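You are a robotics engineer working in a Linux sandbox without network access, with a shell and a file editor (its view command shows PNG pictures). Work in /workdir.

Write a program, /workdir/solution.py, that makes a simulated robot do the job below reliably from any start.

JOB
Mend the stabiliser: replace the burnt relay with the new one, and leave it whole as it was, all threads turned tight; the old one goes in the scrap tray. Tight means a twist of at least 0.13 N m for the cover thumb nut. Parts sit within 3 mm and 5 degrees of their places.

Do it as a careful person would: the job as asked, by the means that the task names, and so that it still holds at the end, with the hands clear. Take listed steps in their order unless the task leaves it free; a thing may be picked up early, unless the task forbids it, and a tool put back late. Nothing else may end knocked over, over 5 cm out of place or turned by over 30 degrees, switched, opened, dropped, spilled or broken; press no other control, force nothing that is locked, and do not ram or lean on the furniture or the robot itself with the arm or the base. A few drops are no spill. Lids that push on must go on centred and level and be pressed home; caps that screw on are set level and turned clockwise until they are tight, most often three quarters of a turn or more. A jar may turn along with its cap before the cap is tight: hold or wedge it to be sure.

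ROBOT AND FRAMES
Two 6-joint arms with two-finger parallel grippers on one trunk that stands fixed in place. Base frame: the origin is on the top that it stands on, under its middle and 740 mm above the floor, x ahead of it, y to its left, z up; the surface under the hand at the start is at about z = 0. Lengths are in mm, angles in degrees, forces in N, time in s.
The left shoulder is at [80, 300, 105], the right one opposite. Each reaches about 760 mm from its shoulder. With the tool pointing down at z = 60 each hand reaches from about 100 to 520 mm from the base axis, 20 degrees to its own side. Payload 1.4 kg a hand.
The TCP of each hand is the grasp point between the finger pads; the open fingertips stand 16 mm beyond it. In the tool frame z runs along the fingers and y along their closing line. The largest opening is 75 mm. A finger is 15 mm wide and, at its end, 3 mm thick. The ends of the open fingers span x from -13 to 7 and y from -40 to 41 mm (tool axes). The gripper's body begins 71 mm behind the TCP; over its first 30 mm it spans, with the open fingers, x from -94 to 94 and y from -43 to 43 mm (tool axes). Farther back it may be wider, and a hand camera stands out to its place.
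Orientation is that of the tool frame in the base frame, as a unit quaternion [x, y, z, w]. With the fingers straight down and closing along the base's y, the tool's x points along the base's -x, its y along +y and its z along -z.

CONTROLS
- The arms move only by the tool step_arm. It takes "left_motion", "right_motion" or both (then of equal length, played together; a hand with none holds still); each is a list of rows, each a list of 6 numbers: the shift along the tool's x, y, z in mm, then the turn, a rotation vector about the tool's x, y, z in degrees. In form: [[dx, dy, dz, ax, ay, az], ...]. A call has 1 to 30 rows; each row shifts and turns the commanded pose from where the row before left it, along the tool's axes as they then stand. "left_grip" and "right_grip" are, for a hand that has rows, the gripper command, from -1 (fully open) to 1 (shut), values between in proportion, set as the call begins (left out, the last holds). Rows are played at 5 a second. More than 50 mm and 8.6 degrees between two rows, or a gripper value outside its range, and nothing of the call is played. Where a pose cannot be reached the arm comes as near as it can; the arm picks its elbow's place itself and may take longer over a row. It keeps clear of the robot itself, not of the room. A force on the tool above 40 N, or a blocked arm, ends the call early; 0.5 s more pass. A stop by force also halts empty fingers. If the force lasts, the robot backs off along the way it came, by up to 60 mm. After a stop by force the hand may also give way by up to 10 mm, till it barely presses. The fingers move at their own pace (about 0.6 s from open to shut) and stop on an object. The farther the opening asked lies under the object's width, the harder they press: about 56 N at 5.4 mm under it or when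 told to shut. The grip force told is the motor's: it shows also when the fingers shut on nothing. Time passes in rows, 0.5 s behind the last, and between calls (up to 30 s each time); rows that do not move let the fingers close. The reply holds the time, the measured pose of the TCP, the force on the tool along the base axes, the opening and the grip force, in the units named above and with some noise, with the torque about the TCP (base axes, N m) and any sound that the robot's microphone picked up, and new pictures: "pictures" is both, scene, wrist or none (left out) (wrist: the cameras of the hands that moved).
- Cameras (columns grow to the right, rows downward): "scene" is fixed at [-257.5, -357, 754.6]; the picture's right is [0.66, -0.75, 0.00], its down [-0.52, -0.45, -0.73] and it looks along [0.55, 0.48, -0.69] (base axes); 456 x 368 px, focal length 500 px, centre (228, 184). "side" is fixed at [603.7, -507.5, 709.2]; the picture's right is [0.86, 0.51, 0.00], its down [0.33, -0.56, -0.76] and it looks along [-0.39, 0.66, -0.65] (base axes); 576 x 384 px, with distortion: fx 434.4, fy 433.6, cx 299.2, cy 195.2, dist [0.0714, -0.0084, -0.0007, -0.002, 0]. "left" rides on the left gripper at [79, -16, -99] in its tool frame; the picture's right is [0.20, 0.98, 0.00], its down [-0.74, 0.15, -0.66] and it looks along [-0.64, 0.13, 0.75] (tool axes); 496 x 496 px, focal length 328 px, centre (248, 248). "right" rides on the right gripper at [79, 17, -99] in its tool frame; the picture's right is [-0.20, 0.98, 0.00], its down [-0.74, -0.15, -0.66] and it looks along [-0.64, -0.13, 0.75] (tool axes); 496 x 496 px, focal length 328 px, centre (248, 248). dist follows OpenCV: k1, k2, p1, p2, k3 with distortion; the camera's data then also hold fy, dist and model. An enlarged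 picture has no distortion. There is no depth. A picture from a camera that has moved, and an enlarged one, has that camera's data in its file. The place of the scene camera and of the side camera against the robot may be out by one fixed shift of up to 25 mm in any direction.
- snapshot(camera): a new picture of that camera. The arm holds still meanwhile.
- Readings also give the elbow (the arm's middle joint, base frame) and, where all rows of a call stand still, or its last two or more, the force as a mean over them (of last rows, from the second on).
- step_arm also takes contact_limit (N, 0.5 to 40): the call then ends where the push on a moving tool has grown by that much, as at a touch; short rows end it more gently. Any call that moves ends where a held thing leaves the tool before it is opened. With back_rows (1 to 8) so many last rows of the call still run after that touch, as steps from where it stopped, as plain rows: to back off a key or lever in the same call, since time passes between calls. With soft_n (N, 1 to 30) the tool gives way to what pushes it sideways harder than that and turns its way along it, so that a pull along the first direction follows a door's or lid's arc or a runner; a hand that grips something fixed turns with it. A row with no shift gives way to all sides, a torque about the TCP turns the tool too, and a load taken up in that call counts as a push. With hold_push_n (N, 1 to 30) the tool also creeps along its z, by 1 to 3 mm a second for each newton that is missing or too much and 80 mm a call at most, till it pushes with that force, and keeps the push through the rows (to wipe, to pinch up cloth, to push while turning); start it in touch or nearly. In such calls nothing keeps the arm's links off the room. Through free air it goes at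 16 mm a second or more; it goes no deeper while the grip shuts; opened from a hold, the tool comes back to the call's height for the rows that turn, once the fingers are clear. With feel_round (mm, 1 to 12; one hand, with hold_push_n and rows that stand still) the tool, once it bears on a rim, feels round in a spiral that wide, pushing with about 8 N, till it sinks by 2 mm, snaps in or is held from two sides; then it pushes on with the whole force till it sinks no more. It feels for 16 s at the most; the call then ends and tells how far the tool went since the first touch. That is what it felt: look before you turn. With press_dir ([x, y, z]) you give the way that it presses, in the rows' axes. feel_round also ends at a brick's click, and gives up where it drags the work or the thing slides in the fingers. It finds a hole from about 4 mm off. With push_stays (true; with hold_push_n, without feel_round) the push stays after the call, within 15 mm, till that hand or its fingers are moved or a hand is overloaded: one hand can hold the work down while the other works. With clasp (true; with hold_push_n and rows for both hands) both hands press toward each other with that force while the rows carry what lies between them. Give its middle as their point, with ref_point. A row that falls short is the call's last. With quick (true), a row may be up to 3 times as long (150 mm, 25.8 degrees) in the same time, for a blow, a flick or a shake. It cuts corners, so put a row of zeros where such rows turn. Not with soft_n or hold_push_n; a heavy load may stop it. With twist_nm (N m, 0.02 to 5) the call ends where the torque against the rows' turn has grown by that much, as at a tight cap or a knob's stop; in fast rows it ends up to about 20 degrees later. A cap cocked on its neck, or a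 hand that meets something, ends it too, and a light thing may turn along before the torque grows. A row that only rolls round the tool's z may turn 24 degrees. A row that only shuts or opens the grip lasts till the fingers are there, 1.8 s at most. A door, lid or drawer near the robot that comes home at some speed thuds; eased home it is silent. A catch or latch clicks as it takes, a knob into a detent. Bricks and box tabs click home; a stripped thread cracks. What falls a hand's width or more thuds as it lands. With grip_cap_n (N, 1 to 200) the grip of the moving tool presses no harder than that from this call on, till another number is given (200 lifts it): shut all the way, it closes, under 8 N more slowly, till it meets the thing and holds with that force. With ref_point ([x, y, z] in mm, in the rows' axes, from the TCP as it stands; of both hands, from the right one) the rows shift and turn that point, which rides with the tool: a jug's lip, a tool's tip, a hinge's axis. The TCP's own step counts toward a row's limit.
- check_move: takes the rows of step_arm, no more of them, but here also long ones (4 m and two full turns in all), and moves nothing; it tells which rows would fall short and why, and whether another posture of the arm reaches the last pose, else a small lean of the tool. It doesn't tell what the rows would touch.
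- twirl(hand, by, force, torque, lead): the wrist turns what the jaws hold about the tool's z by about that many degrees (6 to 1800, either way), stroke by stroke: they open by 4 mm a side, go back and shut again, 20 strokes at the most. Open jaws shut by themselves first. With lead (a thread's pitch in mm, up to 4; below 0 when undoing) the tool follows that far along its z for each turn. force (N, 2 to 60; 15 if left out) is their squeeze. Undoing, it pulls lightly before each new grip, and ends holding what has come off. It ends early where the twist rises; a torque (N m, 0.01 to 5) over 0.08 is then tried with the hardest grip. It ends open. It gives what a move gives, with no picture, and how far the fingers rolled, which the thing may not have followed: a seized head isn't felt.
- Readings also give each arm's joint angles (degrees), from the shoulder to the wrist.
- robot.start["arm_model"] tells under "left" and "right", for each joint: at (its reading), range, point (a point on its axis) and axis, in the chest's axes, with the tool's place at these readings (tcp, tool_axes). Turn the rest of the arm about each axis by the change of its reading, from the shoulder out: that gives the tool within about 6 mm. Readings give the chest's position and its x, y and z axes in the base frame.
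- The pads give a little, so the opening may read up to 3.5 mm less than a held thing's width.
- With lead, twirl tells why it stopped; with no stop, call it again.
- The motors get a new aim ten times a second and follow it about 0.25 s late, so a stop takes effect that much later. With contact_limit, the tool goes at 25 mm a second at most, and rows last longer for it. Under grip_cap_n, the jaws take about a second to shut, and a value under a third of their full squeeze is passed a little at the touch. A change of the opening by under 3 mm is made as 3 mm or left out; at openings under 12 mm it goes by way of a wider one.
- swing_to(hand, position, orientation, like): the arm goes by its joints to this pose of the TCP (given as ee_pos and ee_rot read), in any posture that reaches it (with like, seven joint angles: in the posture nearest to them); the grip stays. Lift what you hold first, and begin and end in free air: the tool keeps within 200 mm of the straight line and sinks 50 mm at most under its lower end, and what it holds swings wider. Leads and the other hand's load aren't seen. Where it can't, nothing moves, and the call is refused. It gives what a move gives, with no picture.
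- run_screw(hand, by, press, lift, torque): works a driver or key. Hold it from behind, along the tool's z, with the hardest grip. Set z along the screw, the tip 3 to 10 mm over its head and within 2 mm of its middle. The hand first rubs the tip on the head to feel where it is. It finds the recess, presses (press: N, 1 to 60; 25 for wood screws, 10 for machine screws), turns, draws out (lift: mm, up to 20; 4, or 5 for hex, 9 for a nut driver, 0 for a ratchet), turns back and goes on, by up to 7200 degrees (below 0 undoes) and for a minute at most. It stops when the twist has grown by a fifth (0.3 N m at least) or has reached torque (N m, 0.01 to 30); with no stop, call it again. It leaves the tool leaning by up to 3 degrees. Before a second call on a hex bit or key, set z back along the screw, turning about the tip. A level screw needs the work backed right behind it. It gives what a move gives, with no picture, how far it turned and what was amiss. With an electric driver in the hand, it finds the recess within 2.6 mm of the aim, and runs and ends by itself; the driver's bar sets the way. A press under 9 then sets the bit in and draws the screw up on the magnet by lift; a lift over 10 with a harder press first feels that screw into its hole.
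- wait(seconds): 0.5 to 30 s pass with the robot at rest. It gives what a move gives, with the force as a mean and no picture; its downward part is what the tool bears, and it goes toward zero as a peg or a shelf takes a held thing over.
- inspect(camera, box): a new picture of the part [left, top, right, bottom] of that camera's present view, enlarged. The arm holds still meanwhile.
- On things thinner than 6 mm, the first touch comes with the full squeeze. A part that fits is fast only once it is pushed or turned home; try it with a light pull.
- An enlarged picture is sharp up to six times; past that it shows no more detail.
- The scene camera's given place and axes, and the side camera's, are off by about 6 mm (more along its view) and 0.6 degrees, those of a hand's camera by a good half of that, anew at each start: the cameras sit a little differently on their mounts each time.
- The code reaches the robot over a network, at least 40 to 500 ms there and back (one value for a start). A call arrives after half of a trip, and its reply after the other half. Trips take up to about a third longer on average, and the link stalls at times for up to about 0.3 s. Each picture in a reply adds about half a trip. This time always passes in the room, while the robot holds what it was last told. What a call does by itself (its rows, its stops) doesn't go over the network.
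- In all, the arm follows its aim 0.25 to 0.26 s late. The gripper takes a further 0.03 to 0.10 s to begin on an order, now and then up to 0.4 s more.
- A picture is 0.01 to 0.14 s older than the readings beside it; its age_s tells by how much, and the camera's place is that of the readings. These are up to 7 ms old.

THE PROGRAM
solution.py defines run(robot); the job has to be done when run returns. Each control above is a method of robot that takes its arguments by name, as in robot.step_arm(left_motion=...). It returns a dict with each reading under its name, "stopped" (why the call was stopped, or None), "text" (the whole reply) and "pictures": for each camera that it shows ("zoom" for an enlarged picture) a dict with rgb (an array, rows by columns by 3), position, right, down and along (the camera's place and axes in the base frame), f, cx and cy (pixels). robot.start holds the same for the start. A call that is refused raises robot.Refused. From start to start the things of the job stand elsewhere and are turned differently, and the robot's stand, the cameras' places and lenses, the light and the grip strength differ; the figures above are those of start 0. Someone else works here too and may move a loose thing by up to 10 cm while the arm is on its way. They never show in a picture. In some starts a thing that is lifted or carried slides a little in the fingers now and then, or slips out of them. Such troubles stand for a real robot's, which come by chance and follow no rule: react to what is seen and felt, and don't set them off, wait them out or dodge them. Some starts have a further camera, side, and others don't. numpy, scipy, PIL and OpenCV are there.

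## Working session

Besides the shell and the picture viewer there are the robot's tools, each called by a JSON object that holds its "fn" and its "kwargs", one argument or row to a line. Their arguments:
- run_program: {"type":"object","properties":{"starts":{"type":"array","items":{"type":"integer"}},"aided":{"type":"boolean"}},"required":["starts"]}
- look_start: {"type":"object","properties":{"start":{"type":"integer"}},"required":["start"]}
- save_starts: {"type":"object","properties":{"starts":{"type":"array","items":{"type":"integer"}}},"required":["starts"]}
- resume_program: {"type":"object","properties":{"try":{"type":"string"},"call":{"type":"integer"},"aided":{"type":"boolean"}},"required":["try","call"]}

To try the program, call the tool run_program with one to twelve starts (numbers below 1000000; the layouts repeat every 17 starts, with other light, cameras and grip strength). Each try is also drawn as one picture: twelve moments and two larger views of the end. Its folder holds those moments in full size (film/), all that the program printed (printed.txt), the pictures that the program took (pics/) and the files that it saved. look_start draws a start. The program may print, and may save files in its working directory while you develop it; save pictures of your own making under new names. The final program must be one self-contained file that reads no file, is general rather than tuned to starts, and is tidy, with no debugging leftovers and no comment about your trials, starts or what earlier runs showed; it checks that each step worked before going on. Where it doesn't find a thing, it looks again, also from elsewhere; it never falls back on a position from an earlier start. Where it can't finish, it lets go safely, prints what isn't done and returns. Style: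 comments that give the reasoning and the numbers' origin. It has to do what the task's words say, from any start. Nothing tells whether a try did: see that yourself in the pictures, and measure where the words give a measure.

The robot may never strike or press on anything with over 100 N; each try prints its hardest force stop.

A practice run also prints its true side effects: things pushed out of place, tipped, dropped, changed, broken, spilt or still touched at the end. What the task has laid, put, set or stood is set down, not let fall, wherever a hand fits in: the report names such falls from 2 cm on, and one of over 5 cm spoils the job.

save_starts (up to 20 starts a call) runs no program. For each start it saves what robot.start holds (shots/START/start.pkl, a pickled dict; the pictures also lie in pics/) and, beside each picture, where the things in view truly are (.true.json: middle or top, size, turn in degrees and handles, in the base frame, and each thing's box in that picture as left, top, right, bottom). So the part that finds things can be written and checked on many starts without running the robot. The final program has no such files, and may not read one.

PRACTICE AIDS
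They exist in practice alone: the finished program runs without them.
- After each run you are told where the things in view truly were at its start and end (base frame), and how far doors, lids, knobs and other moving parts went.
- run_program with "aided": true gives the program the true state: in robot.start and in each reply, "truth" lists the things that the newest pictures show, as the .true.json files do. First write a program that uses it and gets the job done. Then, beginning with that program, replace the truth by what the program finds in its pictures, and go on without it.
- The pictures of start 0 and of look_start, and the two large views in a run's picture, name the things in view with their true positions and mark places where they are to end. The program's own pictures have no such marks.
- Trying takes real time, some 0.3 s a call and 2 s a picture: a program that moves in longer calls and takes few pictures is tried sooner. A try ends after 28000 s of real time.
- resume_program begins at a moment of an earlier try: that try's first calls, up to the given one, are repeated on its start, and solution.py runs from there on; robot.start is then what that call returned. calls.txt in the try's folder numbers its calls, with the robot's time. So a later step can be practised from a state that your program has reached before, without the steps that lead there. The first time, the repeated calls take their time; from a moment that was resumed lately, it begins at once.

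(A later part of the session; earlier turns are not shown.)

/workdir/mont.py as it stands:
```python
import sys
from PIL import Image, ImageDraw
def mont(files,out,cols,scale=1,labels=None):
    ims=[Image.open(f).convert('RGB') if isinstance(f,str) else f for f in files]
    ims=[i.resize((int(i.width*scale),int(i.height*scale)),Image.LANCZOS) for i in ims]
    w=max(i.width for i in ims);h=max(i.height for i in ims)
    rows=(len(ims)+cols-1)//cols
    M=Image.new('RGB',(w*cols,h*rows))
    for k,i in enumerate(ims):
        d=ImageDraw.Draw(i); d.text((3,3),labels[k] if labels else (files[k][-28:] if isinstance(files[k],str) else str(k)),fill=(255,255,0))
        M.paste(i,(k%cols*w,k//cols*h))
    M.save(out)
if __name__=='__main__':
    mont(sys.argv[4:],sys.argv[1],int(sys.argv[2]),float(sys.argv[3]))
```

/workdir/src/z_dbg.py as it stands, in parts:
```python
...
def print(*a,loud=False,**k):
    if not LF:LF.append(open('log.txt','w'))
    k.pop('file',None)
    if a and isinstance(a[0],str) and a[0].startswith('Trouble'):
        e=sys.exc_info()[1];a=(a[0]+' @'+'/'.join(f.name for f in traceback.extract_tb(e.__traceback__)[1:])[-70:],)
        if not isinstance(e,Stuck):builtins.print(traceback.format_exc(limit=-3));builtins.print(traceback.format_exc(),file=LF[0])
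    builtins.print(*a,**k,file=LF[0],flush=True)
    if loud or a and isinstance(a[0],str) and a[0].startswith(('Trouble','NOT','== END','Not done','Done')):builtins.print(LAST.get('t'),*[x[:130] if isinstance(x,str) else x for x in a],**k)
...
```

{"fn": "run_program", "kwargs": {
  "starts": [190,191,192,193,194,195,196,197,198,199,200,201]
}}

```text
start 190: the program ran to its end; ended at 1310 s after 706 calls; force stops 0; side effects: none; picture: runs/071_start190/film.png
truly, at the start (base frame, mm): stabiliser cover middle [253.0, 10.0, 99.0], turned -90.0 degrees; new relay middle [355.0, 173.0, 18.0], turned 133.0 degrees; cover thumb nut middle [289.0, -62.0, 129.0], turned -90.0 degrees; cover thumb nut middle [217.0, 82.0, 129.0], turned -90.0 degrees; scrap tray middle [238.0, -220.0, 13.0], turned -90.0 degrees; relay holder middle [223.0, 210.0, 10.0], turned -90.0 degrees; leaflet middle [571.0, 52.0, 133.0], turned -110.0 degrees; voltage stabiliser middle [253.0, 10.0, 67.0], turned -90.0 degrees
truly, at the end (base frame, mm): stabiliser cover middle [252.0, 10.0, 99.0], turned -90.0 degrees; new relay middle [241.0, -36.0, 81.0], turned -89.0 degrees; cover thumb nut middle [289.0, -62.0, 128.0], turned -91.0 degrees; cover thumb nut middle [217.0, 82.0, 128.0], turned -69.0 degrees; burnt relay middle [238.0, -211.0, 22.0], turned -178.0 degrees; scrap tray middle [238.0, -220.0, 13.0], turned -90.0 degrees; relay holder middle [222.0, 209.0, 10.0], turned -90.0 degrees; voltage stabiliser middle [253.0, 10.0, 67.0], turned -90.0 degrees
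Trouble: the first nut doesn't show in its place.
Done.

start 191: the program ran to its end; ended at 1165 s after 823 calls; force stops 0; side effects: none; picture: runs/071_start191/film.png
truly, at the start (base frame, mm): stabiliser cover middle [253.0, 10.0, 99.0], turned -90.0 degrees; new relay middle [314.0, 220.0, 18.0], turned 80.0 degrees; cover thumb nut middle [289.0, -62.0, 129.0], turned -90.0 degrees; cover thumb nut middle [217.0, 82.0, 129.0], turned -90.0 degrees; scrap top [238.0, -220.0, 4.0], turned -90.0 degrees; relay holder middle [223.0, 210.0, 10.0], turned -90.0 degrees; scrap tray middle [238.0, -220.0, 13.0], turned -90.0 degrees; leaflet middle [500.0, 74.0, 133.0], turned -75.0 degrees; voltage stabiliser middle [253.0, 10.0, 67.0], turned -90.0 degrees
truly, at the end (base frame, mm): stabiliser cover middle [252.0, 11.0, 99.0], turned -90.0 degrees; new relay middle [241.0, -36.0, 81.0], turned -90.0 degrees; cover thumb nut middle [289.0, -62.0, 128.0], turned 90.0 degrees; cover thumb nut middle [217.0, 82.0, 128.0], turned -50.0 degrees; scrap top [238.0, -220.0, 4.0], turned -90.0 degrees; scrap tray middle [238.0, -220.0, 13.0], turned -90.0 degrees; relay holder middle [220.0, 208.0, 10.0], turned -90.0 degrees; voltage stabiliser middle [253.0, 10.0, 67.0], turned -90.0 degrees; leaflet middle [500.0, 74.0, 133.0], turned -75.0 degrees
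Trouble: the cover slipped out of the fingers.
Trouble: the new relay doesn't show in its place.
Done.

start 192: the program ran to its end; ended at 1300 s after 775 calls; force stops 0; side effects: none; picture: runs/071_start192/film.png
truly, at the start (base frame, mm): stabiliser cover middle [253.0, 10.0, 99.0], turned -90.0 degrees; new relay middle [327.0, 178.0, 18.0], turned 161.0 degrees; cover thumb nut middle [289.0, -62.0, 129.0], turned -90.0 degrees; cover thumb nut middle [217.0, 82.0, 129.0], turned -90.0 degrees; scrap top [238.0, -220.0, 4.0], turned -90.0 degrees; scrap tray middle [238.0, -220.0, 13.0], turned -90.0 degrees; relay holder middle [223.0, 210.0, 10.0], turned -90.0 degrees; leaflet middle [558.0, 61.0, 133.0], turned -77.0 degrees; voltage stabiliser middle [253.0, 10.0, 67.0], turned -90.0 degrees
truly, at the end (base frame, mm): stabiliser cover middle [252.0, 11.0, 99.0], turned -90.0 degrees; new relay middle [241.0, -36.0, 81.0], turned -90.0 degrees; cover thumb nut middle [289.0, -62.0, 128.0], turned -87.0 degrees; cover thumb nut middle [217.0, 82.0, 128.0], turned -46.0 degrees; burnt relay middle [207.0, -213.0, 22.0], turned -178.0 degrees; scrap top [207.0, -214.0, 4.0], turned -104.0 degrees; relay holder middle [223.0, 209.0, 10.0], turned -90.0 degrees; scrap tray middle [207.0, -214.0, 13.0], turned -104.0 degrees; voltage stabiliser middle [253.0, 10.0, 67.0], turned -90.0 degrees
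Trouble: the burnt relay slipped out of the fingers.
Trouble: the tray doesn't show in its place.
Trouble: the cover slipped out of the fingers.
Done.

start 193: the program ran to its end; ended at 1166 s after 740 calls; force stops 0; side effects: none; picture: runs/071_start193/film.png
truly, at the start (base frame, mm): stabiliser cover middle [253.0, -90.0, 99.0], turned -90.0 degrees; new relay middle [44.0, 100.0, 18.0], turned -78.0 degrees; cover thumb nut middle [289.0, -162.0, 129.0], turned -90.0 degrees; cover thumb nut middle [217.0, -18.0, 129.0], turned -90.0 degrees; scrap top [238.0, -320.0, 4.0], turned -90.0 degrees; scrap tray middle [238.0, -320.0, 13.0], turned -90.0 degrees; voltage stabiliser middle [253.0, -90.0, 67.0], turned -90.0 degrees; relay holder middle [223.0, 110.0, 10.0], turned -90.0 degrees; leaflet middle [533.0, 7.0, 133.0], turned -85.0 degrees
truly, at the end (base frame, mm): stabiliser cover middle [253.0, -89.0, 99.0], turned -90.0 degrees; new relay middle [241.0, -136.0, 81.0], turned -90.0 degrees; cover thumb nut middle [289.0, -162.0, 128.0], turned 119.0 degrees; cover thumb nut middle [217.0, -18.0, 129.0], turned -68.0 degrees; burnt relay middle [246.0, -309.0, 22.0], turned 56.0 degrees; scrap top [240.0, -318.0, 4.0], turned -90.0 degrees; scrap tray middle [240.0, -318.0, 13.0], turned -90.0 degrees; relay holder middle [224.0, 112.0, 10.0], turned -90.0 degrees; voltage stabiliser middle [253.0, -90.0, 67.0], turned -90.0 degrees
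Trouble: the new relay doesn't show in its place.
Done.

start 194: the program ran to its end; ended at 1228 s after 713 calls; force stops 0; side effects: none; picture: runs/071_start194/film.png
truly, at the start (base frame, mm): stabiliser cover middle [253.0, -90.0, 99.0], turned -90.0 degrees; new relay middle [229.0, 220.0, 18.0], turned 128.0 degrees; cover thumb nut middle [289.0, -162.0, 129.0], turned -90.0 degrees; cover thumb nut middle [217.0, -18.0, 129.0], turned -90.0 degrees; scrap top [238.0, -320.0, 4.0], turned -90.0 degrees; leaflet middle [522.0, -188.0, 133.0], turned -74.0 degrees; scrap tray middle [238.0, -320.0, 13.0], turned -90.0 degrees; voltage stabiliser middle [253.0, -90.0, 67.0], turned -90.0 degrees; relay holder middle [223.0, 110.0, 10.0], turned -90.0 degrees
truly, at the end (base frame, mm): stabiliser cover middle [253.0, -90.0, 99.0], turned -90.0 degrees; new relay middle [241.0, -136.0, 81.0], turned -91.0 degrees; cover thumb nut middle [289.0, -162.0, 128.0], turned -61.0 degrees; cover thumb nut middle [217.0, -18.0, 128.0], turned -71.0 degrees; burnt relay middle [242.0, -307.0, 22.0], turned -104.0 degrees; scrap top [238.0, -320.0, 4.0], turned -90.0 degrees; scrap tray middle [238.0, -320.0, 13.0], turned -90.0 degrees; relay holder middle [226.0, 108.0, 10.0], turned -90.0 degrees; voltage stabiliser middle [253.0, -90.0, 67.0], turned -90.0 degrees; leaflet middle [522.0, -188.0, 133.0], turned -74.0 degrees
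Done.

start 195: the program ran to its end; ended at 1397 s after 720 calls; force stops 0; side effects: none; picture: runs/071_start195/film.png
truly, at the start (base frame, mm): stabiliser cover middle [203.0, 10.0, 99.0], turned -90.0 degrees; new relay middle [329.0, -51.0, 18.0], turned -89.0 degrees; cover thumb nut middle [239.0, -62.0, 129.0], turned -90.0 degrees; cover thumb nut middle [167.0, 82.0, 129.0], turned -90.0 degrees; scrap top [188.0, -220.0, 4.0], turned -90.0 degrees; scrap tray middle [188.0, -220.0, 13.0], turned -90.0 degrees; relay holder middle [173.0, 210.0, 10.0], turned -90.0 degrees; leaflet middle [531.0, 65.0, 133.0], turned -94.0 degrees; voltage stabiliser middle [203.0, 10.0, 67.0], turned -90.0 degrees
truly, at the end (base frame, mm): stabiliser cover middle [202.0, 9.0, 99.0], turned -90.0 degrees; new relay middle [191.0, -36.0, 81.0], turned -90.0 degrees; cover thumb nut middle [239.0, -62.0, 128.0], turned -86.0 degrees; cover thumb nut middle [167.0, 82.0, 128.0], turned -4.0 degrees; scrap top [189.0, -221.0, 4.0], turned -90.0 degrees; scrap tray middle [189.0, -221.0, 13.0], turned -90.0 degrees; relay holder middle [173.0, 211.0, 10.0], turned -90.0 degrees; voltage stabiliser middle [203.0, 10.0, 67.0], turned -90.0 degrees; leaflet middle [531.0, 65.0, 133.0], turned -94.0 degrees
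Done.

start 196: the program ran to its end; ended at 1103 s after 735 calls; force stops 0; side effects: none; picture: runs/071_start196/film.png
truly, at the start (base frame, mm): stabiliser cover middle [253.0, 10.0, 99.0], turned -90.0 degrees; new relay middle [303.0, 280.0, 18.0], turned 1.0 degrees; cover thumb nut middle [289.0, -62.0, 129.0], turned -90.0 degrees; cover thumb nut middle [217.0, 82.0, 129.0], turned -90.0 degrees; scrap top [238.0, -220.0, 4.0], turned -90.0 degrees; scrap tray middle [238.0, -220.0, 13.0], turned -90.0 degrees; relay holder middle [223.0, 210.0, 10.0], turned -90.0 degrees; voltage stabiliser middle [253.0, 10.0, 67.0], turned -90.0 degrees; leaflet middle [601.0, -28.0, 133.0], turned -97.0 degrees
truly, at the end (base frame, mm): stabiliser cover middle [252.0, 10.0, 99.0], turned -90.0 degrees; new relay middle [241.0, -36.0, 81.0], turned -90.0 degrees; cover thumb nut middle [289.0, -62.0, 128.0], turned 73.0 degrees; cover thumb nut middle [217.0, 82.0, 128.0], turned -56.0 degrees; burnt relay middle [238.0, -210.0, 22.0], turned -177.0 degrees; scrap top [238.0, -220.0, 4.0], turned -90.0 degrees; scrap tray middle [238.0, -220.0, 13.0], turned -90.0 degrees; relay holder middle [223.0, 212.0, 10.0], turned -90.0 degrees; voltage stabiliser middle [253.0, 10.0, 67.0], turned -90.0 degrees
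Done.

start 197: the program ran to its end; ended at 1277 s after 807 calls; force stops 0; side effects: none; picture: runs/071_start197/film.png
truly, at the start (base frame, mm): stabiliser cover middle [203.0, 60.0, 99.0], turned -90.0 degrees; new relay middle [263.0, 338.0, 18.0], turned 153.0 degrees; cover thumb nut middle [239.0, -12.0, 129.0], turned -90.0 degrees; cover thumb nut middle [167.0, 132.0, 129.0], turned -90.0 degrees; scrap top [188.0, -170.0, 4.0], turned -90.0 degrees; relay holder middle [173.0, 260.0, 10.0], turned -90.0 degrees; leaflet middle [515.0, 53.0, 133.0], turned -93.0 degrees; scrap tray middle [188.0, -170.0, 13.0], turned -90.0 degrees; voltage stabiliser middle [203.0, 60.0, 67.0], turned -90.0 degrees
truly, at the end (base frame, mm): stabiliser cover middle [203.0, 60.0, 99.0], turned -90.0 degrees; cover thumb nut middle [239.0, -12.0, 128.0], turned 99.0 degrees; cover thumb nut middle [167.0, 132.0, 128.0], turned 115.0 degrees; burnt relay middle [197.0, -170.0, 22.0], turned 76.0 degrees; scrap top [190.0, -170.0, 4.0], turned -90.0 degrees; relay holder middle [171.0, 259.0, 10.0], turned -90.0 degrees; scrap tray middle [190.0, -170.0, 13.0], turned -90.0 degrees; voltage stabiliser middle [203.0, 60.0, 67.0], turned -90.0 degrees; leaflet middle [515.0, 53.0, 133.0], turned -93.0 degrees
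Trouble: the first nut doesn't show in its place.
Done.

start 198: the program ran to its end; ended at 1158 s after 740 calls; force stops 0; side effects: none; picture: runs/071_start198/film.png
truly, at the start (base frame, mm): stabiliser cover middle [253.0, -90.0, 99.0], turned -90.0 degrees; new relay middle [109.0, 83.0, 18.0], turned 164.0 degrees; cover thumb nut middle [289.0, -162.0, 129.0], turned -90.0 degrees; cover thumb nut middle [217.0, -18.0, 129.0], turned -90.0 degrees; scrap top [238.0, -320.0, 4.0], turned -90.0 degrees; scrap tray middle [238.0, -320.0, 13.0], turned -90.0 degrees; voltage stabiliser middle [253.0, -90.0, 67.0], turned -90.0 degrees; relay holder middle [223.0, 110.0, 10.0], turned -90.0 degrees; leaflet middle [580.0, -45.0, 133.0], turned -87.0 degrees
truly, at the end (base frame, mm): stabiliser cover middle [252.0, -91.0, 99.0], turned -90.0 degrees; new relay middle [241.0, -136.0, 81.0], turned -90.0 degrees; cover thumb nut middle [289.0, -162.0, 128.0], turned 129.0 degrees; cover thumb nut middle [217.0, -18.0, 128.0], turned 161.0 degrees; burnt relay middle [249.0, -327.0, 22.0], turned -72.0 degrees; scrap top [239.0, -321.0, 4.0], turned -90.0 degrees; scrap tray middle [239.0, -321.0, 13.0], turned -90.0 degrees; voltage stabiliser middle [253.0, -90.0, 67.0], turned -90.0 degrees; relay holder middle [225.0, 109.0, 10.0], turned -90.0 degrees
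Trouble: the first nut slipped out of the fingers.
Done.

start 199: the program ran to its end; ended at 1264 s after 716 calls; force stops 0; side effects: none; picture: runs/071_start199/film.png
truly, at the start (base frame, mm): stabiliser cover middle [253.0, 10.0, 99.0], turned -90.0 degrees; new relay middle [104.0, 117.0, 18.0], turned 0.0 degrees; cover thumb nut middle [289.0, -62.0, 129.0], turned -90.0 degrees; cover thumb nut middle [217.0, 82.0, 129.0], turned -90.0 degrees; scrap top [238.0, -220.0, 4.0], turned -90.0 degrees; scrap tray middle [238.0, -220.0, 13.0], turned -90.0 degrees; relay holder middle [223.0, 210.0, 10.0], turned -90.0 degrees; leaflet middle [572.0, 52.0, 133.0], turned -71.0 degrees; voltage stabiliser middle [253.0, 10.0, 67.0], turned -90.0 degrees
truly, at the end (base frame, mm): stabiliser cover middle [252.0, 11.0, 99.0], turned -90.0 degrees; new relay middle [241.0, -36.0, 81.0], turned -90.0 degrees; cover thumb nut middle [289.0, -62.0, 128.0], turned 85.0 degrees; cover thumb nut middle [217.0, 82.0, 128.0], turned 130.0 degrees; burnt relay middle [238.0, -212.0, 22.0], turned -178.0 degrees; scrap top [238.0, -220.0, 4.0], turned -90.0 degrees; scrap tray middle [238.0, -220.0, 13.0], turned -90.0 degrees; relay holder middle [220.0, 209.0, 10.0], turned -90.0 degrees; voltage stabiliser middle [253.0, 10.0, 67.0], turned -90.0 degrees
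Done.

start 200: the program ran to its end; ended at 1153 s after 798 calls; force stops 0; side effects: none; picture: runs/071_start200/film.png
truly, at the start (base frame, mm): stabiliser cover middle [203.0, 60.0, 99.0], turned -90.0 degrees; new relay middle [284.0, 257.0, 18.0], turned -14.0 degrees; cover thumb nut middle [239.0, -12.0, 129.0], turned -90.0 degrees; cover thumb nut middle [167.0, 132.0, 129.0], turned -90.0 degrees; scrap top [188.0, -170.0, 4.0], turned -90.0 degrees; relay holder middle [173.0, 260.0, 10.0], turned -90.0 degrees; leaflet middle [451.0, 164.0, 133.0], turned -91.0 degrees; voltage stabiliser middle [203.0, 60.0, 67.0], turned -90.0 degrees; scrap tray middle [188.0, -170.0, 13.0], turned -90.0 degrees
truly, at the end (base frame, mm): stabiliser cover middle [202.0, 60.0, 99.0], turned -90.0 degrees; new relay middle [191.0, 14.0, 81.0], turned -91.0 degrees; cover thumb nut middle [239.0, -12.0, 128.0], turned -57.0 degrees; cover thumb nut middle [167.0, 132.0, 128.0], turned 34.0 degrees; burnt relay middle [187.0, -169.0, 22.0], turned 76.0 degrees; scrap top [191.0, -170.0, 4.0], turned -90.0 degrees; relay holder middle [171.0, 260.0, 10.0], turned -90.0 degrees; scrap tray middle [191.0, -170.0, 13.0], turned -90.0 degrees; leaflet middle [451.0, 164.0, 133.0], turned -91.0 degrees; voltage stabiliser middle [203.0, 60.0, 67.0], turned -90.0 degrees
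Done.

start 201: the program ran to its end; ended at 1409 s after 940 calls; force stops 0; side effects: none; picture: runs/071_start201/film.png
truly, at the start (base frame, mm): stabiliser cover middle [253.0, 10.0, 99.0], turned -90.0 degrees; new relay middle [321.0, 210.0, 18.0], turned 156.0 degrees; cover thumb nut middle [289.0, -62.0, 129.0], turned -90.0 degrees; cover thumb nut middle [217.0, 82.0, 129.0], turned -90.0 degrees; scrap top [238.0, -220.0, 4.0], turned -90.0 degrees; scrap tray middle [238.0, -220.0, 13.0], turned -90.0 degrees; relay holder middle [223.0, 210.0, 10.0], turned -90.0 degrees; leaflet middle [474.0, -10.0, 133.0], turned -90.0 degrees; voltage stabiliser middle [253.0, 10.0, 67.0], turned -90.0 degrees
truly, at the end (base frame, mm): stabiliser cover middle [252.0, 11.0, 99.0], turned -90.0 degrees; new relay middle [242.0, -36.0, 81.0], turned -91.0 degrees; cover thumb nut middle [289.0, -62.0, 128.0], turned 33.0 degrees; cover thumb nut middle [217.0, 82.0, 128.0], turned 127.0 degrees; scrap tray middle [238.0, -220.0, 13.0], turned -90.0 degrees; relay holder middle [222.0, 209.0, 10.0], turned -90.0 degrees; voltage stabiliser middle [253.0, 10.0, 67.0], turned -90.0 degrees; leaflet middle [474.0, -10.0, 133.0], turned -90.0 degrees
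Done.
```

```bash
cd /workdir && cat x/tray.py && python3 -c "import sys;sys.argv=['','071_start191','071_start195','071_start201','071_start192'];exec(open('x/tray.py').read())"; ls runs/071_start197 runs/071_start197/film; tail -30 runs/071_start197/calls.txt | cut -c1-220
```

```text
import sys,glob,numpy as np
from PIL import Image
from mont import mont
out=[]
for r in sys.argv[1:]:
    fs=sorted(glob.glob(f'runs/{r}/pics/*_zoom.png'));best=None
    for f in fs:
        a=np.asarray(Image.open(f).convert('RGB')).astype(float)
        red=((a[...,0]>2.5*a[...,1])&(a[...,0]>2.5*a[...,2])&(a[...,0]>40)).mean()
        if red>.08:best=f
    out.append(best)
print(out);mont([Image.open(f) for f in out],'v/b.png',len(out),.7,out)
['runs/071_start191/pics/416_zoom.png', 'runs/071_start195/pics/403_zoom.png', 'runs/071_start201/pics/404_zoom.png', 'runs/071_start192/pics/436_zoom.png']
runs/071_start197:
calls.txt
film
film.png
pics
printed.txt
solution.py

runs/071_start197/film:
00_0s.png
01_38s.png
02_88s.png
03_129s.png
04_205s.png
05_329s.png
06_456s.png
07_598s.png
08_739s.png
09_910s.png
10_1064s.png
11_1277s.png
778 1219.0 s step_arm
779 1220.0 s step_arm
780 1221.0 s step_arm
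781 1225.3 s step_arm
782 1229.1 s step_arm
783 1230.1 s step_arm
784 1234.5 s step_arm
785 1238.7 s step_arm
786 1239.7 s step_arm
787 1240.6 s step_arm
788 1245.2 s step_arm
789 1248.6 s step_arm
790 1249.6 s step_arm
791 1250.5 s step_arm
792 1254.2 s step_arm
793 1256.4 s step_arm
794 1257.4 s step_arm
795 1258.3 s step_arm
796 1259.9 s step_arm
797 1261.5 s step_arm
798 1263.1 s step_arm
799 1264.5 s step_arm
800 1264.7 s inspect
801 1265.2 s inspect
802 1266.9 s step_arm
803 1268.5 s step_arm
804 1270.1 s step_arm
805 1272.5 s step_arm
806 1274.8 s step_arm
807 1277.0 s step_arm
```

```bash
cd /workdir && grep -n -i "tight" solution.py | head -30
```

```text
2:lays it in the scrap tray, plugs the new one in, puts the cover back and tightens the nuts.
2054:            elif turns > 3 and self.tighten(arm, name, centre, np.clip(-60, low, high), np.median(friction)):
2061:            raise Stuck(f"the {name} is tight before it is down")
2063:    def tighten(self, arm, name, centre, roll, friction):
2298:                *((f"tighten the {nut}", lambda nut=nut: self.screw_on(nut)) for nut in NUTS),
```

View /workdir/v/b.png

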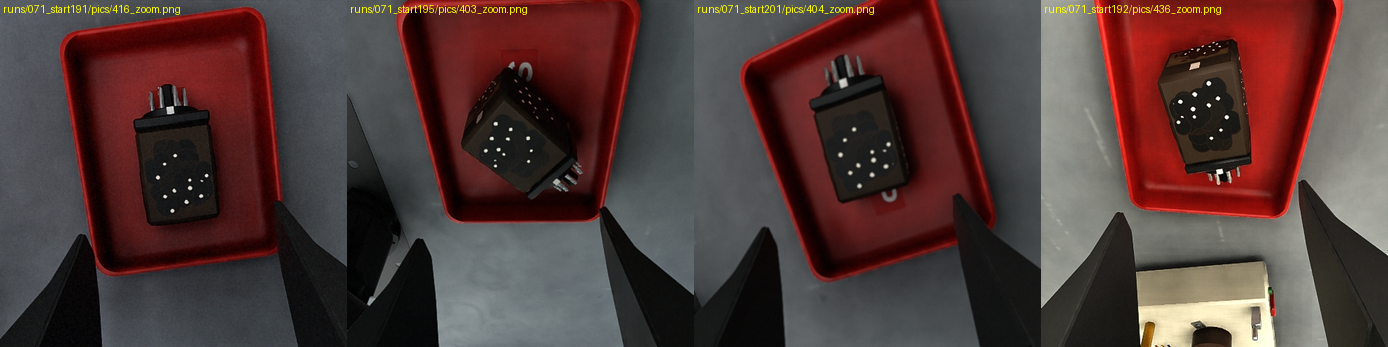

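View /workdir/runs/071_start197/film.png

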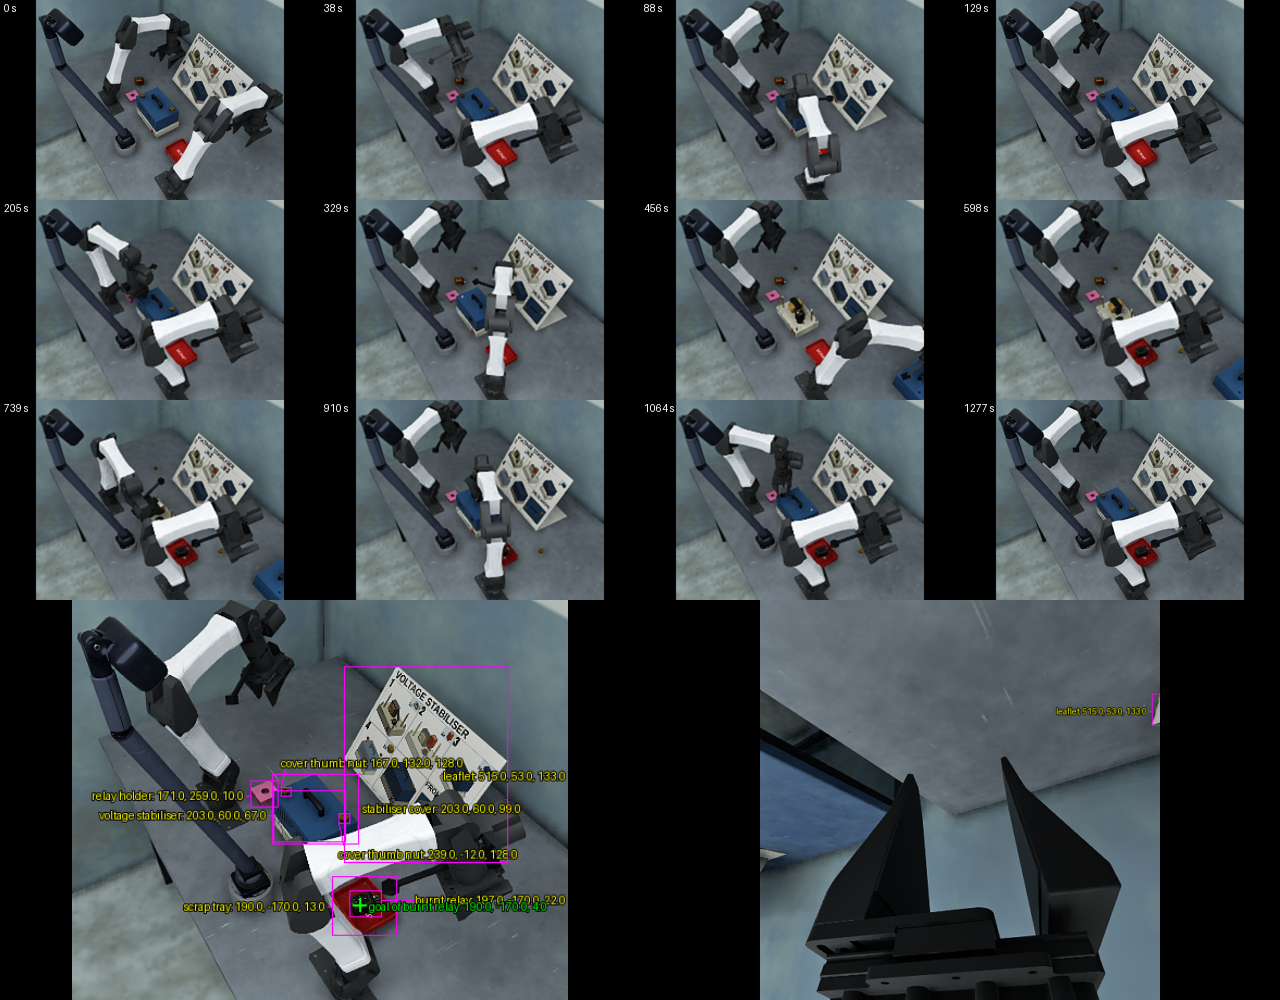

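View /workdir/runs/071_start192/film.png

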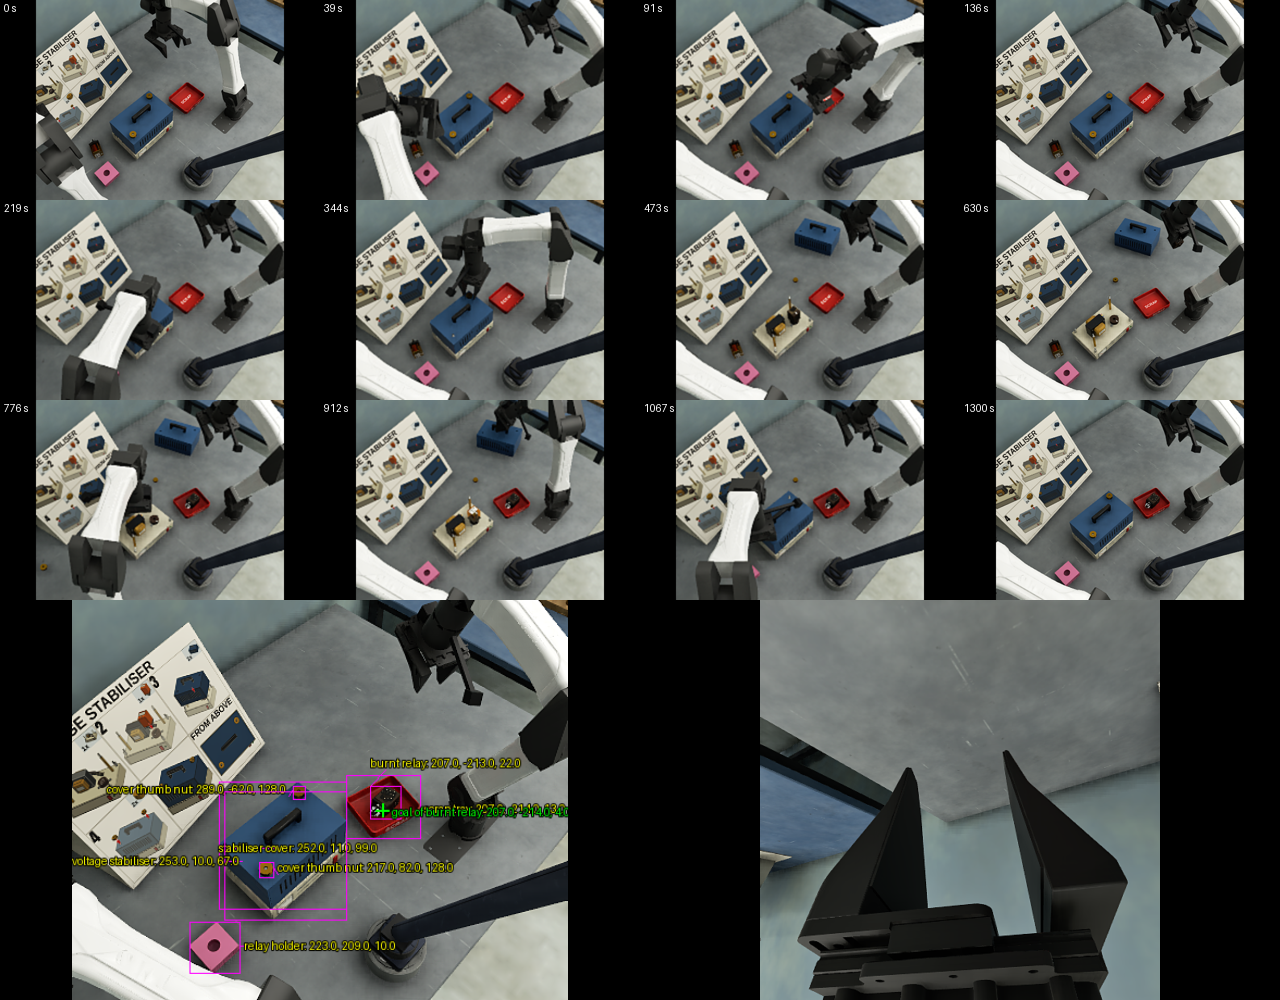

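```bash
cd /workdir && sed -n 2020,2100p solution.py && sed -n 2270,2345p solution.py
```

```text
                    self.fitted.discard(name)
                    self.hold(arm, name, tool_pose((14 + rise) * EZ, 0))
                    self.lift(arm, 16)
                    return self.put_aside(arm)
                arm.lean(-14 * EZ)
            rise = min(rise + (start - end) / 360, 6)
        raise Stuck(f"the {name} doesn't come off")

    def clear_away(self, name):
        """Sets a thing on the table if it has fallen on something else."""
        if middle(name, self.room[name])[2] > size(name) + 10:
            self.put_aside(self.fetch(name, lambda arm, grasps: np.zeros(len(grasps))))

    def screw_on(self, name):
        if name in self.fitted:
            self.undo(name)
        straight = norm(place(GRASPS[name][0]) - 19 * EZ, axis=1) < 0.5
        arm = self.fetch(name, lambda arm, _: np.where(straight, self.nut_toll(arm, name), np.inf))
        low, high = self.nut_rolls(arm, name)
        seat = pose(STUDS[NUTS.index(name)] + COVER_TOP * EZ)
        held = arm.facing(place(self.home(name)), 0, np.clip(-40, low, high)) @ inv(arm.grasp)
        goal = self.insert(arm, "cover", seat @ spin(z=heading((inv(self.room["cover"]) @ held)[:3, 0])))
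        self.fitted.add(name)
        self.let_go(arm)
        centre, turns, friction = place(goal) + 20 * EZ, 0.0, []
        arm.move(self.on_nut(arm, centre + 5 * EZ, arm.rolled()), tries=2)
        while True:
            if turns > 9:
                raise Stuck(f"the {name} doesn't take its thread")
            # A grip of 30 N slips at 0.1 to 0.3 N m, which spares the thread if the stop comes late.
            stopped = self.stroke(arm, name, centre + max(4 - turns, 0) * EZ, low, high, 30, twist_nm=0.12)
            turns += max(arm.rolled() - low, 60) / 360
            if not stopped:
                friction.append(arm.torque[2])
            elif turns > 3 and self.tighten(arm, name, centre, np.clip(-60, low, high), np.median(friction)):
                break
        arm.rest(2, grip=GRIPS[name][1])
        self.lift(arm, 30)
        seat = self.confirm(arm, "cover") @ seat
        fit = self.fit(self.close_up(arm, name, seat, 3), name, seat, [0.5, 0.5, 3, 1, 1, 0])
        if fit.merit > 0.5 and fit.T[2, 3] > seat[2, 3] + 2:
            raise Stuck(f"the {name} is tight before it is down")

    def tighten(self, arm, name, centre, roll, friction):
        """Twists by 0.21 N m more than the free nut took, which is 1.6 times what is asked. The
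        steps get so short that the wrist's spring can't overshoot that by much."""
        self.stroke(arm, name, centre, roll, roll)
        for _ in range(25):
            missing = friction + 0.21 - arm.torque[2]
            if missing < 0:
                return True
            arm.lean((0, 0, 0), -np.clip(1 + missing / 0.07, 0, 4) * EZ)
        return False

    # -- the cover

    def cover_toll(self, arm, grasps):
        """The cover catches on the studs unless it stays level all the way up."""
        home = self.home("cover")
        level = arm.solve(shift(z=HEIGHTS["cover"][0]) @ home @ grasps)[1] > 3
        cost = self.costs(arm, "cover", home[None], grasps)[0] + (between(grasps[:, :3, 2], -EZ) / 45) ** 2
        return np.where(level, cost, np.inf)

    def cover_rests(self, arm, grasps):
        """Places on the table, and what speaks against taking the cover off to each in each grasp."""
        places, cramped = self.rests("cover", 50)
        return places, self.costs(arm, "cover", places, grasps) + cramped[:, None] + self.cover_toll(arm, grasps)

    def spare_a_place(self):
        (places, left), (_, right) = (self.cover_rests(arm, GRASPS["cover"][0]) for arm in self.arms)
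        if len(places):
            self.spared = place(places[np.minimum(left, right).min(1).argmin()]) * [1, 1, 0]

    def take_cover_off(self):
        """Where it fell on something, it is also moved to a free place."""
        T = self.room["cover"]
        if T[2, 2] < 0.999 or self.room.gap(carry_balls(T, balls_of([COVER_BOX], 25)), ("cover", "table")) < 0:
            self.put_aside(self.fetch("cover", lambda *hand: self.cover_rests(*hand)[1].min(0, initial=np.inf)))

    def look_inside(self):
        """Closed, the stabiliser looks the same from both sides; now it shows which is which.
                raise Stuck("the new relay has slid too far in the fingers to be pressed home")
            goal = self.insert(arm, "chassis", self.places[name])
            self.fitted.add(name)
        arm.sounds.clear()
        for _ in range(14):
            if arm.bear(44, 4) or "snap" in arm.sounds:
                break
        arm.ease()
        if "snap" not in arm.sounds:
            self.check_hold(arm)
            height = (arm.T @ inv(arm.grasp))[2, 3] - goal[2, 3]
            if height > HEIGHTS[name][2]:
                # It stands on the socket rather than in it, and would topple if it were let go.
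                self.fitted.discard(name)
            if height > 1.2:
                raise Stuck("the new relay doesn't snap home")
        self.let_go(arm)
        self.lift(arm)
        self.confirm(arm, name, 1, 1)

    # -- the whole

    def steps(self):
        return [("survey the table", self.survey), ("find the parts", self.find_parts),
                *((f"undo the {nut}", lambda nut=nut: self.undo(nut)) for nut in NUTS),
                ("take the cover off", self.take_cover_off), ("look inside", self.look_inside),
                ("pull the burnt relay", self.pull), ("put it in the scrap tray", self.scrap),
                ("plug the new relay in", self.plug), ("put the cover on", self.put_cover_on),
                *((f"tighten the {nut}", lambda nut=nut: self.screw_on(nut)) for nut in NUTS),
                ("clear the hands", self.retreat)]

    def recover(self):
        for arm in self.arms:
            arm.shun()
        self.retreat()
        for name in sorted(self.lost):
            self.find_again(name)
            self.lost.remove(name)
        # The burnt relay can go on to the tray; anything else is taken anew.
        if "burnt relay" in self.room:
            self.empty_hands()

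    def attempt(self, step, tries=6):
        """Whether the step could be done. Whatever stops it, the hands draw back, look for what
        is lost and begin anew."""
        for k in range(tries):
            try:
                if k:
                    self.recover()
                step()
                return True
            except Exception as trouble:
                print(f"Trouble: {trouble}.")
                if isinstance(trouble, Lost) and self.surveyed:
                    self.lost.add(trouble.name)
        return False

    def give_up(self):
        """Sets down what the hands hold; where they find no place for it, on what is under them."""
        self.lost.clear()
        if not self.attempt(lambda: (self.retreat(), self.empty_hands(), self.retreat()), 2):
            for arm in self.arms:
                if arm.held:
                    self.attempt(lambda: (arm.lower(shift(z=-400) @ arm.T, 0, 4, 400), self.let_go(arm)), 1)
            self.attempt(self.retreat, 1)


def run(robot):
    job = Job(robot)
    steps = job.steps()
    for k, (_, step) in enumerate(steps):
        if not job.attempt(step):
            job.give_up()
            print("Not done:", ", ".join(words for words, _ in steps[k:]) + ".")
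            return
    print("Done.")
```

```bash
cd /workdir && ls runs/071_start192/film; awk '$2>480 && $2<700' runs/071_start192/calls.txt | awk '{printf "%s:%s:%s ", $1,$2,substr($4,1,4)}'; echo; ls runs/071_start192/pics | grep png | awk -F_ '$1>330 && $1<440' | tr '\n' ' '; echo; awk '$2>740 && $2<900' runs/071_start197/calls.txt | grep -v step_arm | tr '\n' ';'
```

```text
00_0s.png
01_39s.png
02_91s.png
03_136s.png
04_219s.png
05_344s.png
06_473s.png
07_630s.png
08_776s.png
09_912s.png
10_1067s.png
11_1300s.png
279:495.4:step 280:498.8:step 281:499.1:insp 282:500.4:step 283:501.4:step 284:502.4:step 285:503.3:step 286:504.3:step 287:505.3:step 288:505.6:insp 289:507.7:step 290:511.1:step 291:514.6:step 292:517.0:step 293:519.4:step 294:521.7:step 295:522.7:step 296:523.7:step 297:524.7:step 298:525.6:step 299:526.6:step 300:527.7:step 301:528.7:step 302:530.3:step 303:531.7:step 304:533.1:step 305:534.4:step 306:535.8:step 307:537.2:step 308:538.6:step 309:540.0:step 310:541.4:step 311:542.8:step 312:544.2:step 313:545.6:step 314:547.0:step 315:548.4:step 316:549.7:step 317:551.3:step 318:552.7:step 319:554.3:step 320:558.3:step 321:560.9:step 322:563.5:step 323:565.9:step 324:568.3:step 325:570.7:step 326:572.9:step 327:575.1:step 328:576.7:step 329:579.5:step 330:579.8:snap 331:580.5:insp 332:583.0:step 333:585.2:step 334:585.4:insp 335:585.9:insp 336:587.2:insp 337:604.2:step 338:607.2:step 339:607.5:insp 340:608.6:step 341:609.6:step 342:610.6:step 343:611.6:step 344:612.6:step 345:613.6:step 346:613.9:insp 347:615.7:step 348:616.7:step 349:617.9:step 350:619.1:step 351:620.3:step 352:623.1:step 353:623.4:insp 354:624.6:insp 355:627.2:step 356:629.4:step 357:629.7:snap 358:630.4:insp 359:633.1:step 360:635.2:step 361:637.0:step 362:638.8:step 363:640.6:step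 364:642.2:step 365:642.5:insp 366:643.0:insp 367:644.5:insp 368:646.8:step 369:648.6:step 370:650.4:step 371:652.1:step 372:654.0:step 373:657.7:step 374:661.5:step 375:661.8:insp 376:663.0:insp 377:665.2:step 378:665.5:insp 379:667.7:step 380:668.6:step 381:669.7:step 382:670.6:step 383:671.6:step 384:672.6:step 385:673.6:step 386:674.6:step 387:676.2:step 388:677.8:step 389:679.4:step 390:680.6:step 391:682.2:step 392:682.5:insp 393:683.0:insp 394:686.0:step 395:688.6:step 396:690.1:step 397:691.7:step 398:692.0:insp 399:692.5:insp 400:693.9:insp 401:696.5:step 402:699.3:step 403:699.5:insp 
371_scene.png 372_zoom.png 375_zoom.png 376_zoom.png 377_zoom.png 380_zoom.png 388_zoom.png 395_zoom.png 396_zoom.png 399_scene.png 400_zoom.png 407_zoom.png 408_zoom.png 409_zoom.png 417_zoom.png 418_zoom.png 421_zoom.png 435_zoom.png 436_zoom.png 
460 740.6 s inspect;463 743.5 s inspect;464 744.9 s inspect;483 764.1 s inspect;484 765.4 s inspect;506 787.6 s inspect;507 788.9 s inspect;531 812.9 s inspect;532 814.3 s inspect;557 842.4 s inspect;564 857.3 s inspect;570 866.4 s inspect;576 872.1 s inspect;588 893.4 s inspect;589 894.6 s inspect;593 899.9 s inspect;
```

```bash
cd /workdir && ls runs/071_start192/pics | grep png | tr '\n' ' '; echo; ls runs/071_start197/pics | grep png | tr '\n' ' '; echo; grep -v step_arm runs/071_start192/calls.txt | awk '{printf "%s:%s:%s ", $1,$2,substr($4,1,4)}'
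```

```text
000_left.png 000_right.png 000_scene.png 000_side.png 003_left.png 008_right.png 011_scene.png 012_zoom.png 013_scene.png 014_side.png 017_left.png 020_left.png 025_right.png 027_right.png 033_left.png 036_left.png 039_left.png 041_left.png 044_left.png 046_left.png 049_left.png 056_right.png 059_right.png 061_right.png 064_right.png 066_right.png 069_right.png 071_right.png 075_zoom.png 076_zoom.png 077_scene.png 078_side.png 081_left.png 084_left.png 089_right.png 091_right.png 093_scene.png 094_zoom.png 095_scene.png 096_zoom.png 097_scene.png 098_zoom.png 100_zoom.png 104_zoom.png 105_zoom.png 106_zoom.png 111_zoom.png 112_zoom.png 113_zoom.png 118_zoom.png 121_zoom.png 176_zoom.png 190_zoom.png 198_zoom.png 200_zoom.png 252_zoom.png 266_zoom.png 270_zoom.png 275_zoom.png 290_zoom.png 301_zoom.png 307_zoom.png 308_zoom.png 315_zoom.png 316_zoom.png 320_zoom.png 327_zoom.png 371_scene.png 372_zoom.png 375_zoom.png 376_zoom.png 377_zoom.png 380_zoom.png 388_zoom.png 395_zoom.png 396_zoom.png 399_scene.png 400_zoom.png 407_zoom.png 408_zoom.png 409_zoom.png 417_zoom.png 418_zoom.png 421_zoom.png 435_zoom.png 436_zoom.png 441_zoom.png 442_zoom.png 443_zoom.png 447_zoom.png 455_zoom.png 463_zoom.png 464_zoom.png 466_zoom.png 467_zoom.png 486_zoom.png 487_zoom.png 490_zoom.png 497_zoom.png 507_zoom.png 509_zoom.png 510_zoom.png 514_zoom.png 515_zoom.png 543_zoom.png 549_zoom.png 554_zoom.png 561_zoom.png 573_scene.png 574_zoom.png 578_zoom.png 579_zoom.png 580_zoom.png 584_zoom.png 590_zoom.png 598_zoom.png 608_zoom.png 609_zoom.png 613_zoom.png 614_zoom.png 641_zoom.png 648_zoom.png 655_zoom.png 664_zoom.png 665_zoom.png 668_zoom.png 669_zoom.png 725_zoom.png 726_zoom.png 734_zoom.png 741_zoom.png 749_zoom.png 750_zoom.png 754_zoom.png 755_zoom.png 770_zoom.png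 771_zoom.png 824_zoom.png 825_zoom.png 
000_left.png 000_right.png 000_scene.png 000_side.png 003_left.png 008_right.png 011_scene.png 012_zoom.png 013_scene.png 014_side.png 017_left.png 020_left.png 025_right.png 027_right.png 033_left.png 035_left.png 038_left.png 040_left.png 043_left.png 046_left.png 049_left.png 056_right.png 059_right.png 062_right.png 064_right.png 067_right.png 069_right.png 072_right.png 077_zoom.png 078_zoom.png 079_scene.png 080_side.png 083_left.png 086_left.png 091_right.png 093_right.png 095_scene.png 096_zoom.png 097_scene.png 098_zoom.png 099_scene.png 100_zoom.png 102_zoom.png 107_zoom.png 108_zoom.png 109_zoom.png 114_zoom.png 115_zoom.png 116_zoom.png 121_zoom.png 124_zoom.png 177_zoom.png 191_zoom.png 199_zoom.png 202_zoom.png 254_zoom.png 269_zoom.png 274_zoom.png 279_zoom.png 295_zoom.png 307_zoom.png 313_zoom.png 314_zoom.png 316_zoom.png 317_zoom.png 325_zoom.png 332_zoom.png 374_zoom.png 375_zoom.png 377_zoom.png 392_zoom.png 393_zoom.png 399_zoom.png 400_zoom.png 401_zoom.png 404_zoom.png 411_zoom.png 418_zoom.png 435_zoom.png 436_zoom.png 437_zoom.png 440_zoom.png 448_zoom.png 458_zoom.png 459_zoom.png 464_zoom.png 465_zoom.png 484_zoom.png 485_zoom.png 488_zoom.png 496_zoom.png 505_zoom.png 508_zoom.png 509_zoom.png 512_zoom.png 513_zoom.png 532_zoom.png 533_zoom.png 556_zoom.png 557_zoom.png 581_zoom.png 582_zoom.png 608_zoom.png 615_zoom.png 622_zoom.png 628_zoom.png 640_zoom.png 641_zoom.png 645_zoom.png 646_zoom.png 671_zoom.png 678_zoom.png 683_scene.png 684_zoom.png 688_zoom.png 689_scene.png 690_side.png 691_zoom.png 695_zoom.png 696_zoom.png 697_zoom.png 700_zoom.png 707_zoom.png 716_zoom.png 717_zoom.png 721_zoom.png 722_zoom.png 774_zoom.png 775_zoom.png 782_zoom.png 789_zoom.png 797_zoom.png 798_zoom.png 800_zoom.png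 801_zoom.png 858_zoom.png 859_zoom.png 
3:3.3:snap 7:8.9:snap 9:11.4:snap 10:11.9:insp 11:13.7:snap 12:14.1:snap 15:18.1:snap 17:20.7:snap 21:27.6:snap 23:30.1:snap 27:39.5:snap 30:43.6:snap 32:48.6:snap 34:52.5:snap 36:57.2:snap 38:61.1:snap 40:65.7:snap 46:75.8:snap 48:81.2:snap 50:85.4:snap 52:90.8:snap 54:94.0:snap 56:98.6:snap 58:101.6:snap 61:109.3:insp 62:109.8:insp 63:110.3:snap 64:110.7:snap 67:114.9:snap 69:117.5:snap 73:124.3:snap 75:126.9:snap 77:131.9:snap 78:132.6:insp 79:133.5:snap 80:134.1:insp 81:135.8:snap 82:136.4:insp 84:140.5:insp 87:145.8:insp 88:146.3:insp 89:148.0:insp 93:154.1:insp 94:154.6:insp 95:156.1:insp 99:164.1:insp 102:166.5:insp 149:267.8:insp 162:282.1:insp 169:295.2:insp 171:296.8:insp 218:397.5:insp 231:411.8:insp 235:419.5:insp 240:424.3:insp 254:446.1:insp 264:458.4:insp 270:468.3:insp 271:468.8:insp 277:478.6:insp 278:479.1:insp 281:499.1:insp 288:505.6:insp 330:579.8:snap 331:580.5:insp 334:585.4:insp 335:585.9:insp 336:587.2:insp 339:607.5:insp 346:613.9:insp 353:623.4:insp 354:624.6:insp 357:629.7:snap 358:630.4:insp 365:642.5:insp 366:643.0:insp 367:644.5:insp 375:661.8:insp 376:663.0:insp 378:665.5:insp 392:682.5:insp 393:683.0:insp 398:692.0:insp 399:692.5:insp 400:693.9:insp 403:699.5:insp 411:707.0:insp 419:722.8:insp 420:724.3:insp 422:726.2:insp 423:727.6:insp 441:748.0:insp 442:748.5:insp 445:754.8:insp 452:761.2:insp 461:779.7:insp 463:782.6:insp 464:784.0:insp 468:787.9:insp 469:789.3:insp 496:820.6:insp 502:834.9:insp 507:843.6:insp 514:850.3:insp 525:866.1:snap 526:866.8:insp 530:882.1:insp 531:882.5:insp 532:891.9:insp 536:897.8:insp 542:906.0:insp 549:912.6:insp 559:929.6:insp 560:930.8:insp 564:935.9:insp 565:937.1:insp 591:967.6:insp 598:979.2:insp 605:985.7:insp 614:1000.4:insp 615:1000.9:insp 618:1003.5:insp 619:1004.1:insp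 673:1120.8:insp 674:1121.3:insp 681:1134.7:insp 688:1141.3:insp 696:1153.5:insp 697:1154.0:insp 701:1157.6:insp 702:1158.1:insp 717:1173.3:insp 718:1173.8:insp 769:1289.9:insp 770:1290.4:insp 
```

```bash
cd /workdir && P=runs/071_start192/pics; python3 mont.py v/a.png 4 0.7 $P/327_zoom.png $P/371_scene.png $P/372_zoom.png $P/375_zoom.png $P/377_zoom.png $P/380_zoom.png $P/399_scene.png $P/407_zoom.png; P=runs/071_start197/pics; python3 mont.py v/b.png 4 0.7 $P/582_zoom.png $P/608_zoom.png $P/615_zoom.png $P/628_zoom.png; python3 - <<'E'
from PIL import Image
for f in ('v/a.png','v/b.png'): print(Image.open('/workdir/'+f).size)
E
```

```text
(1388, 694)
(1388, 347)
```

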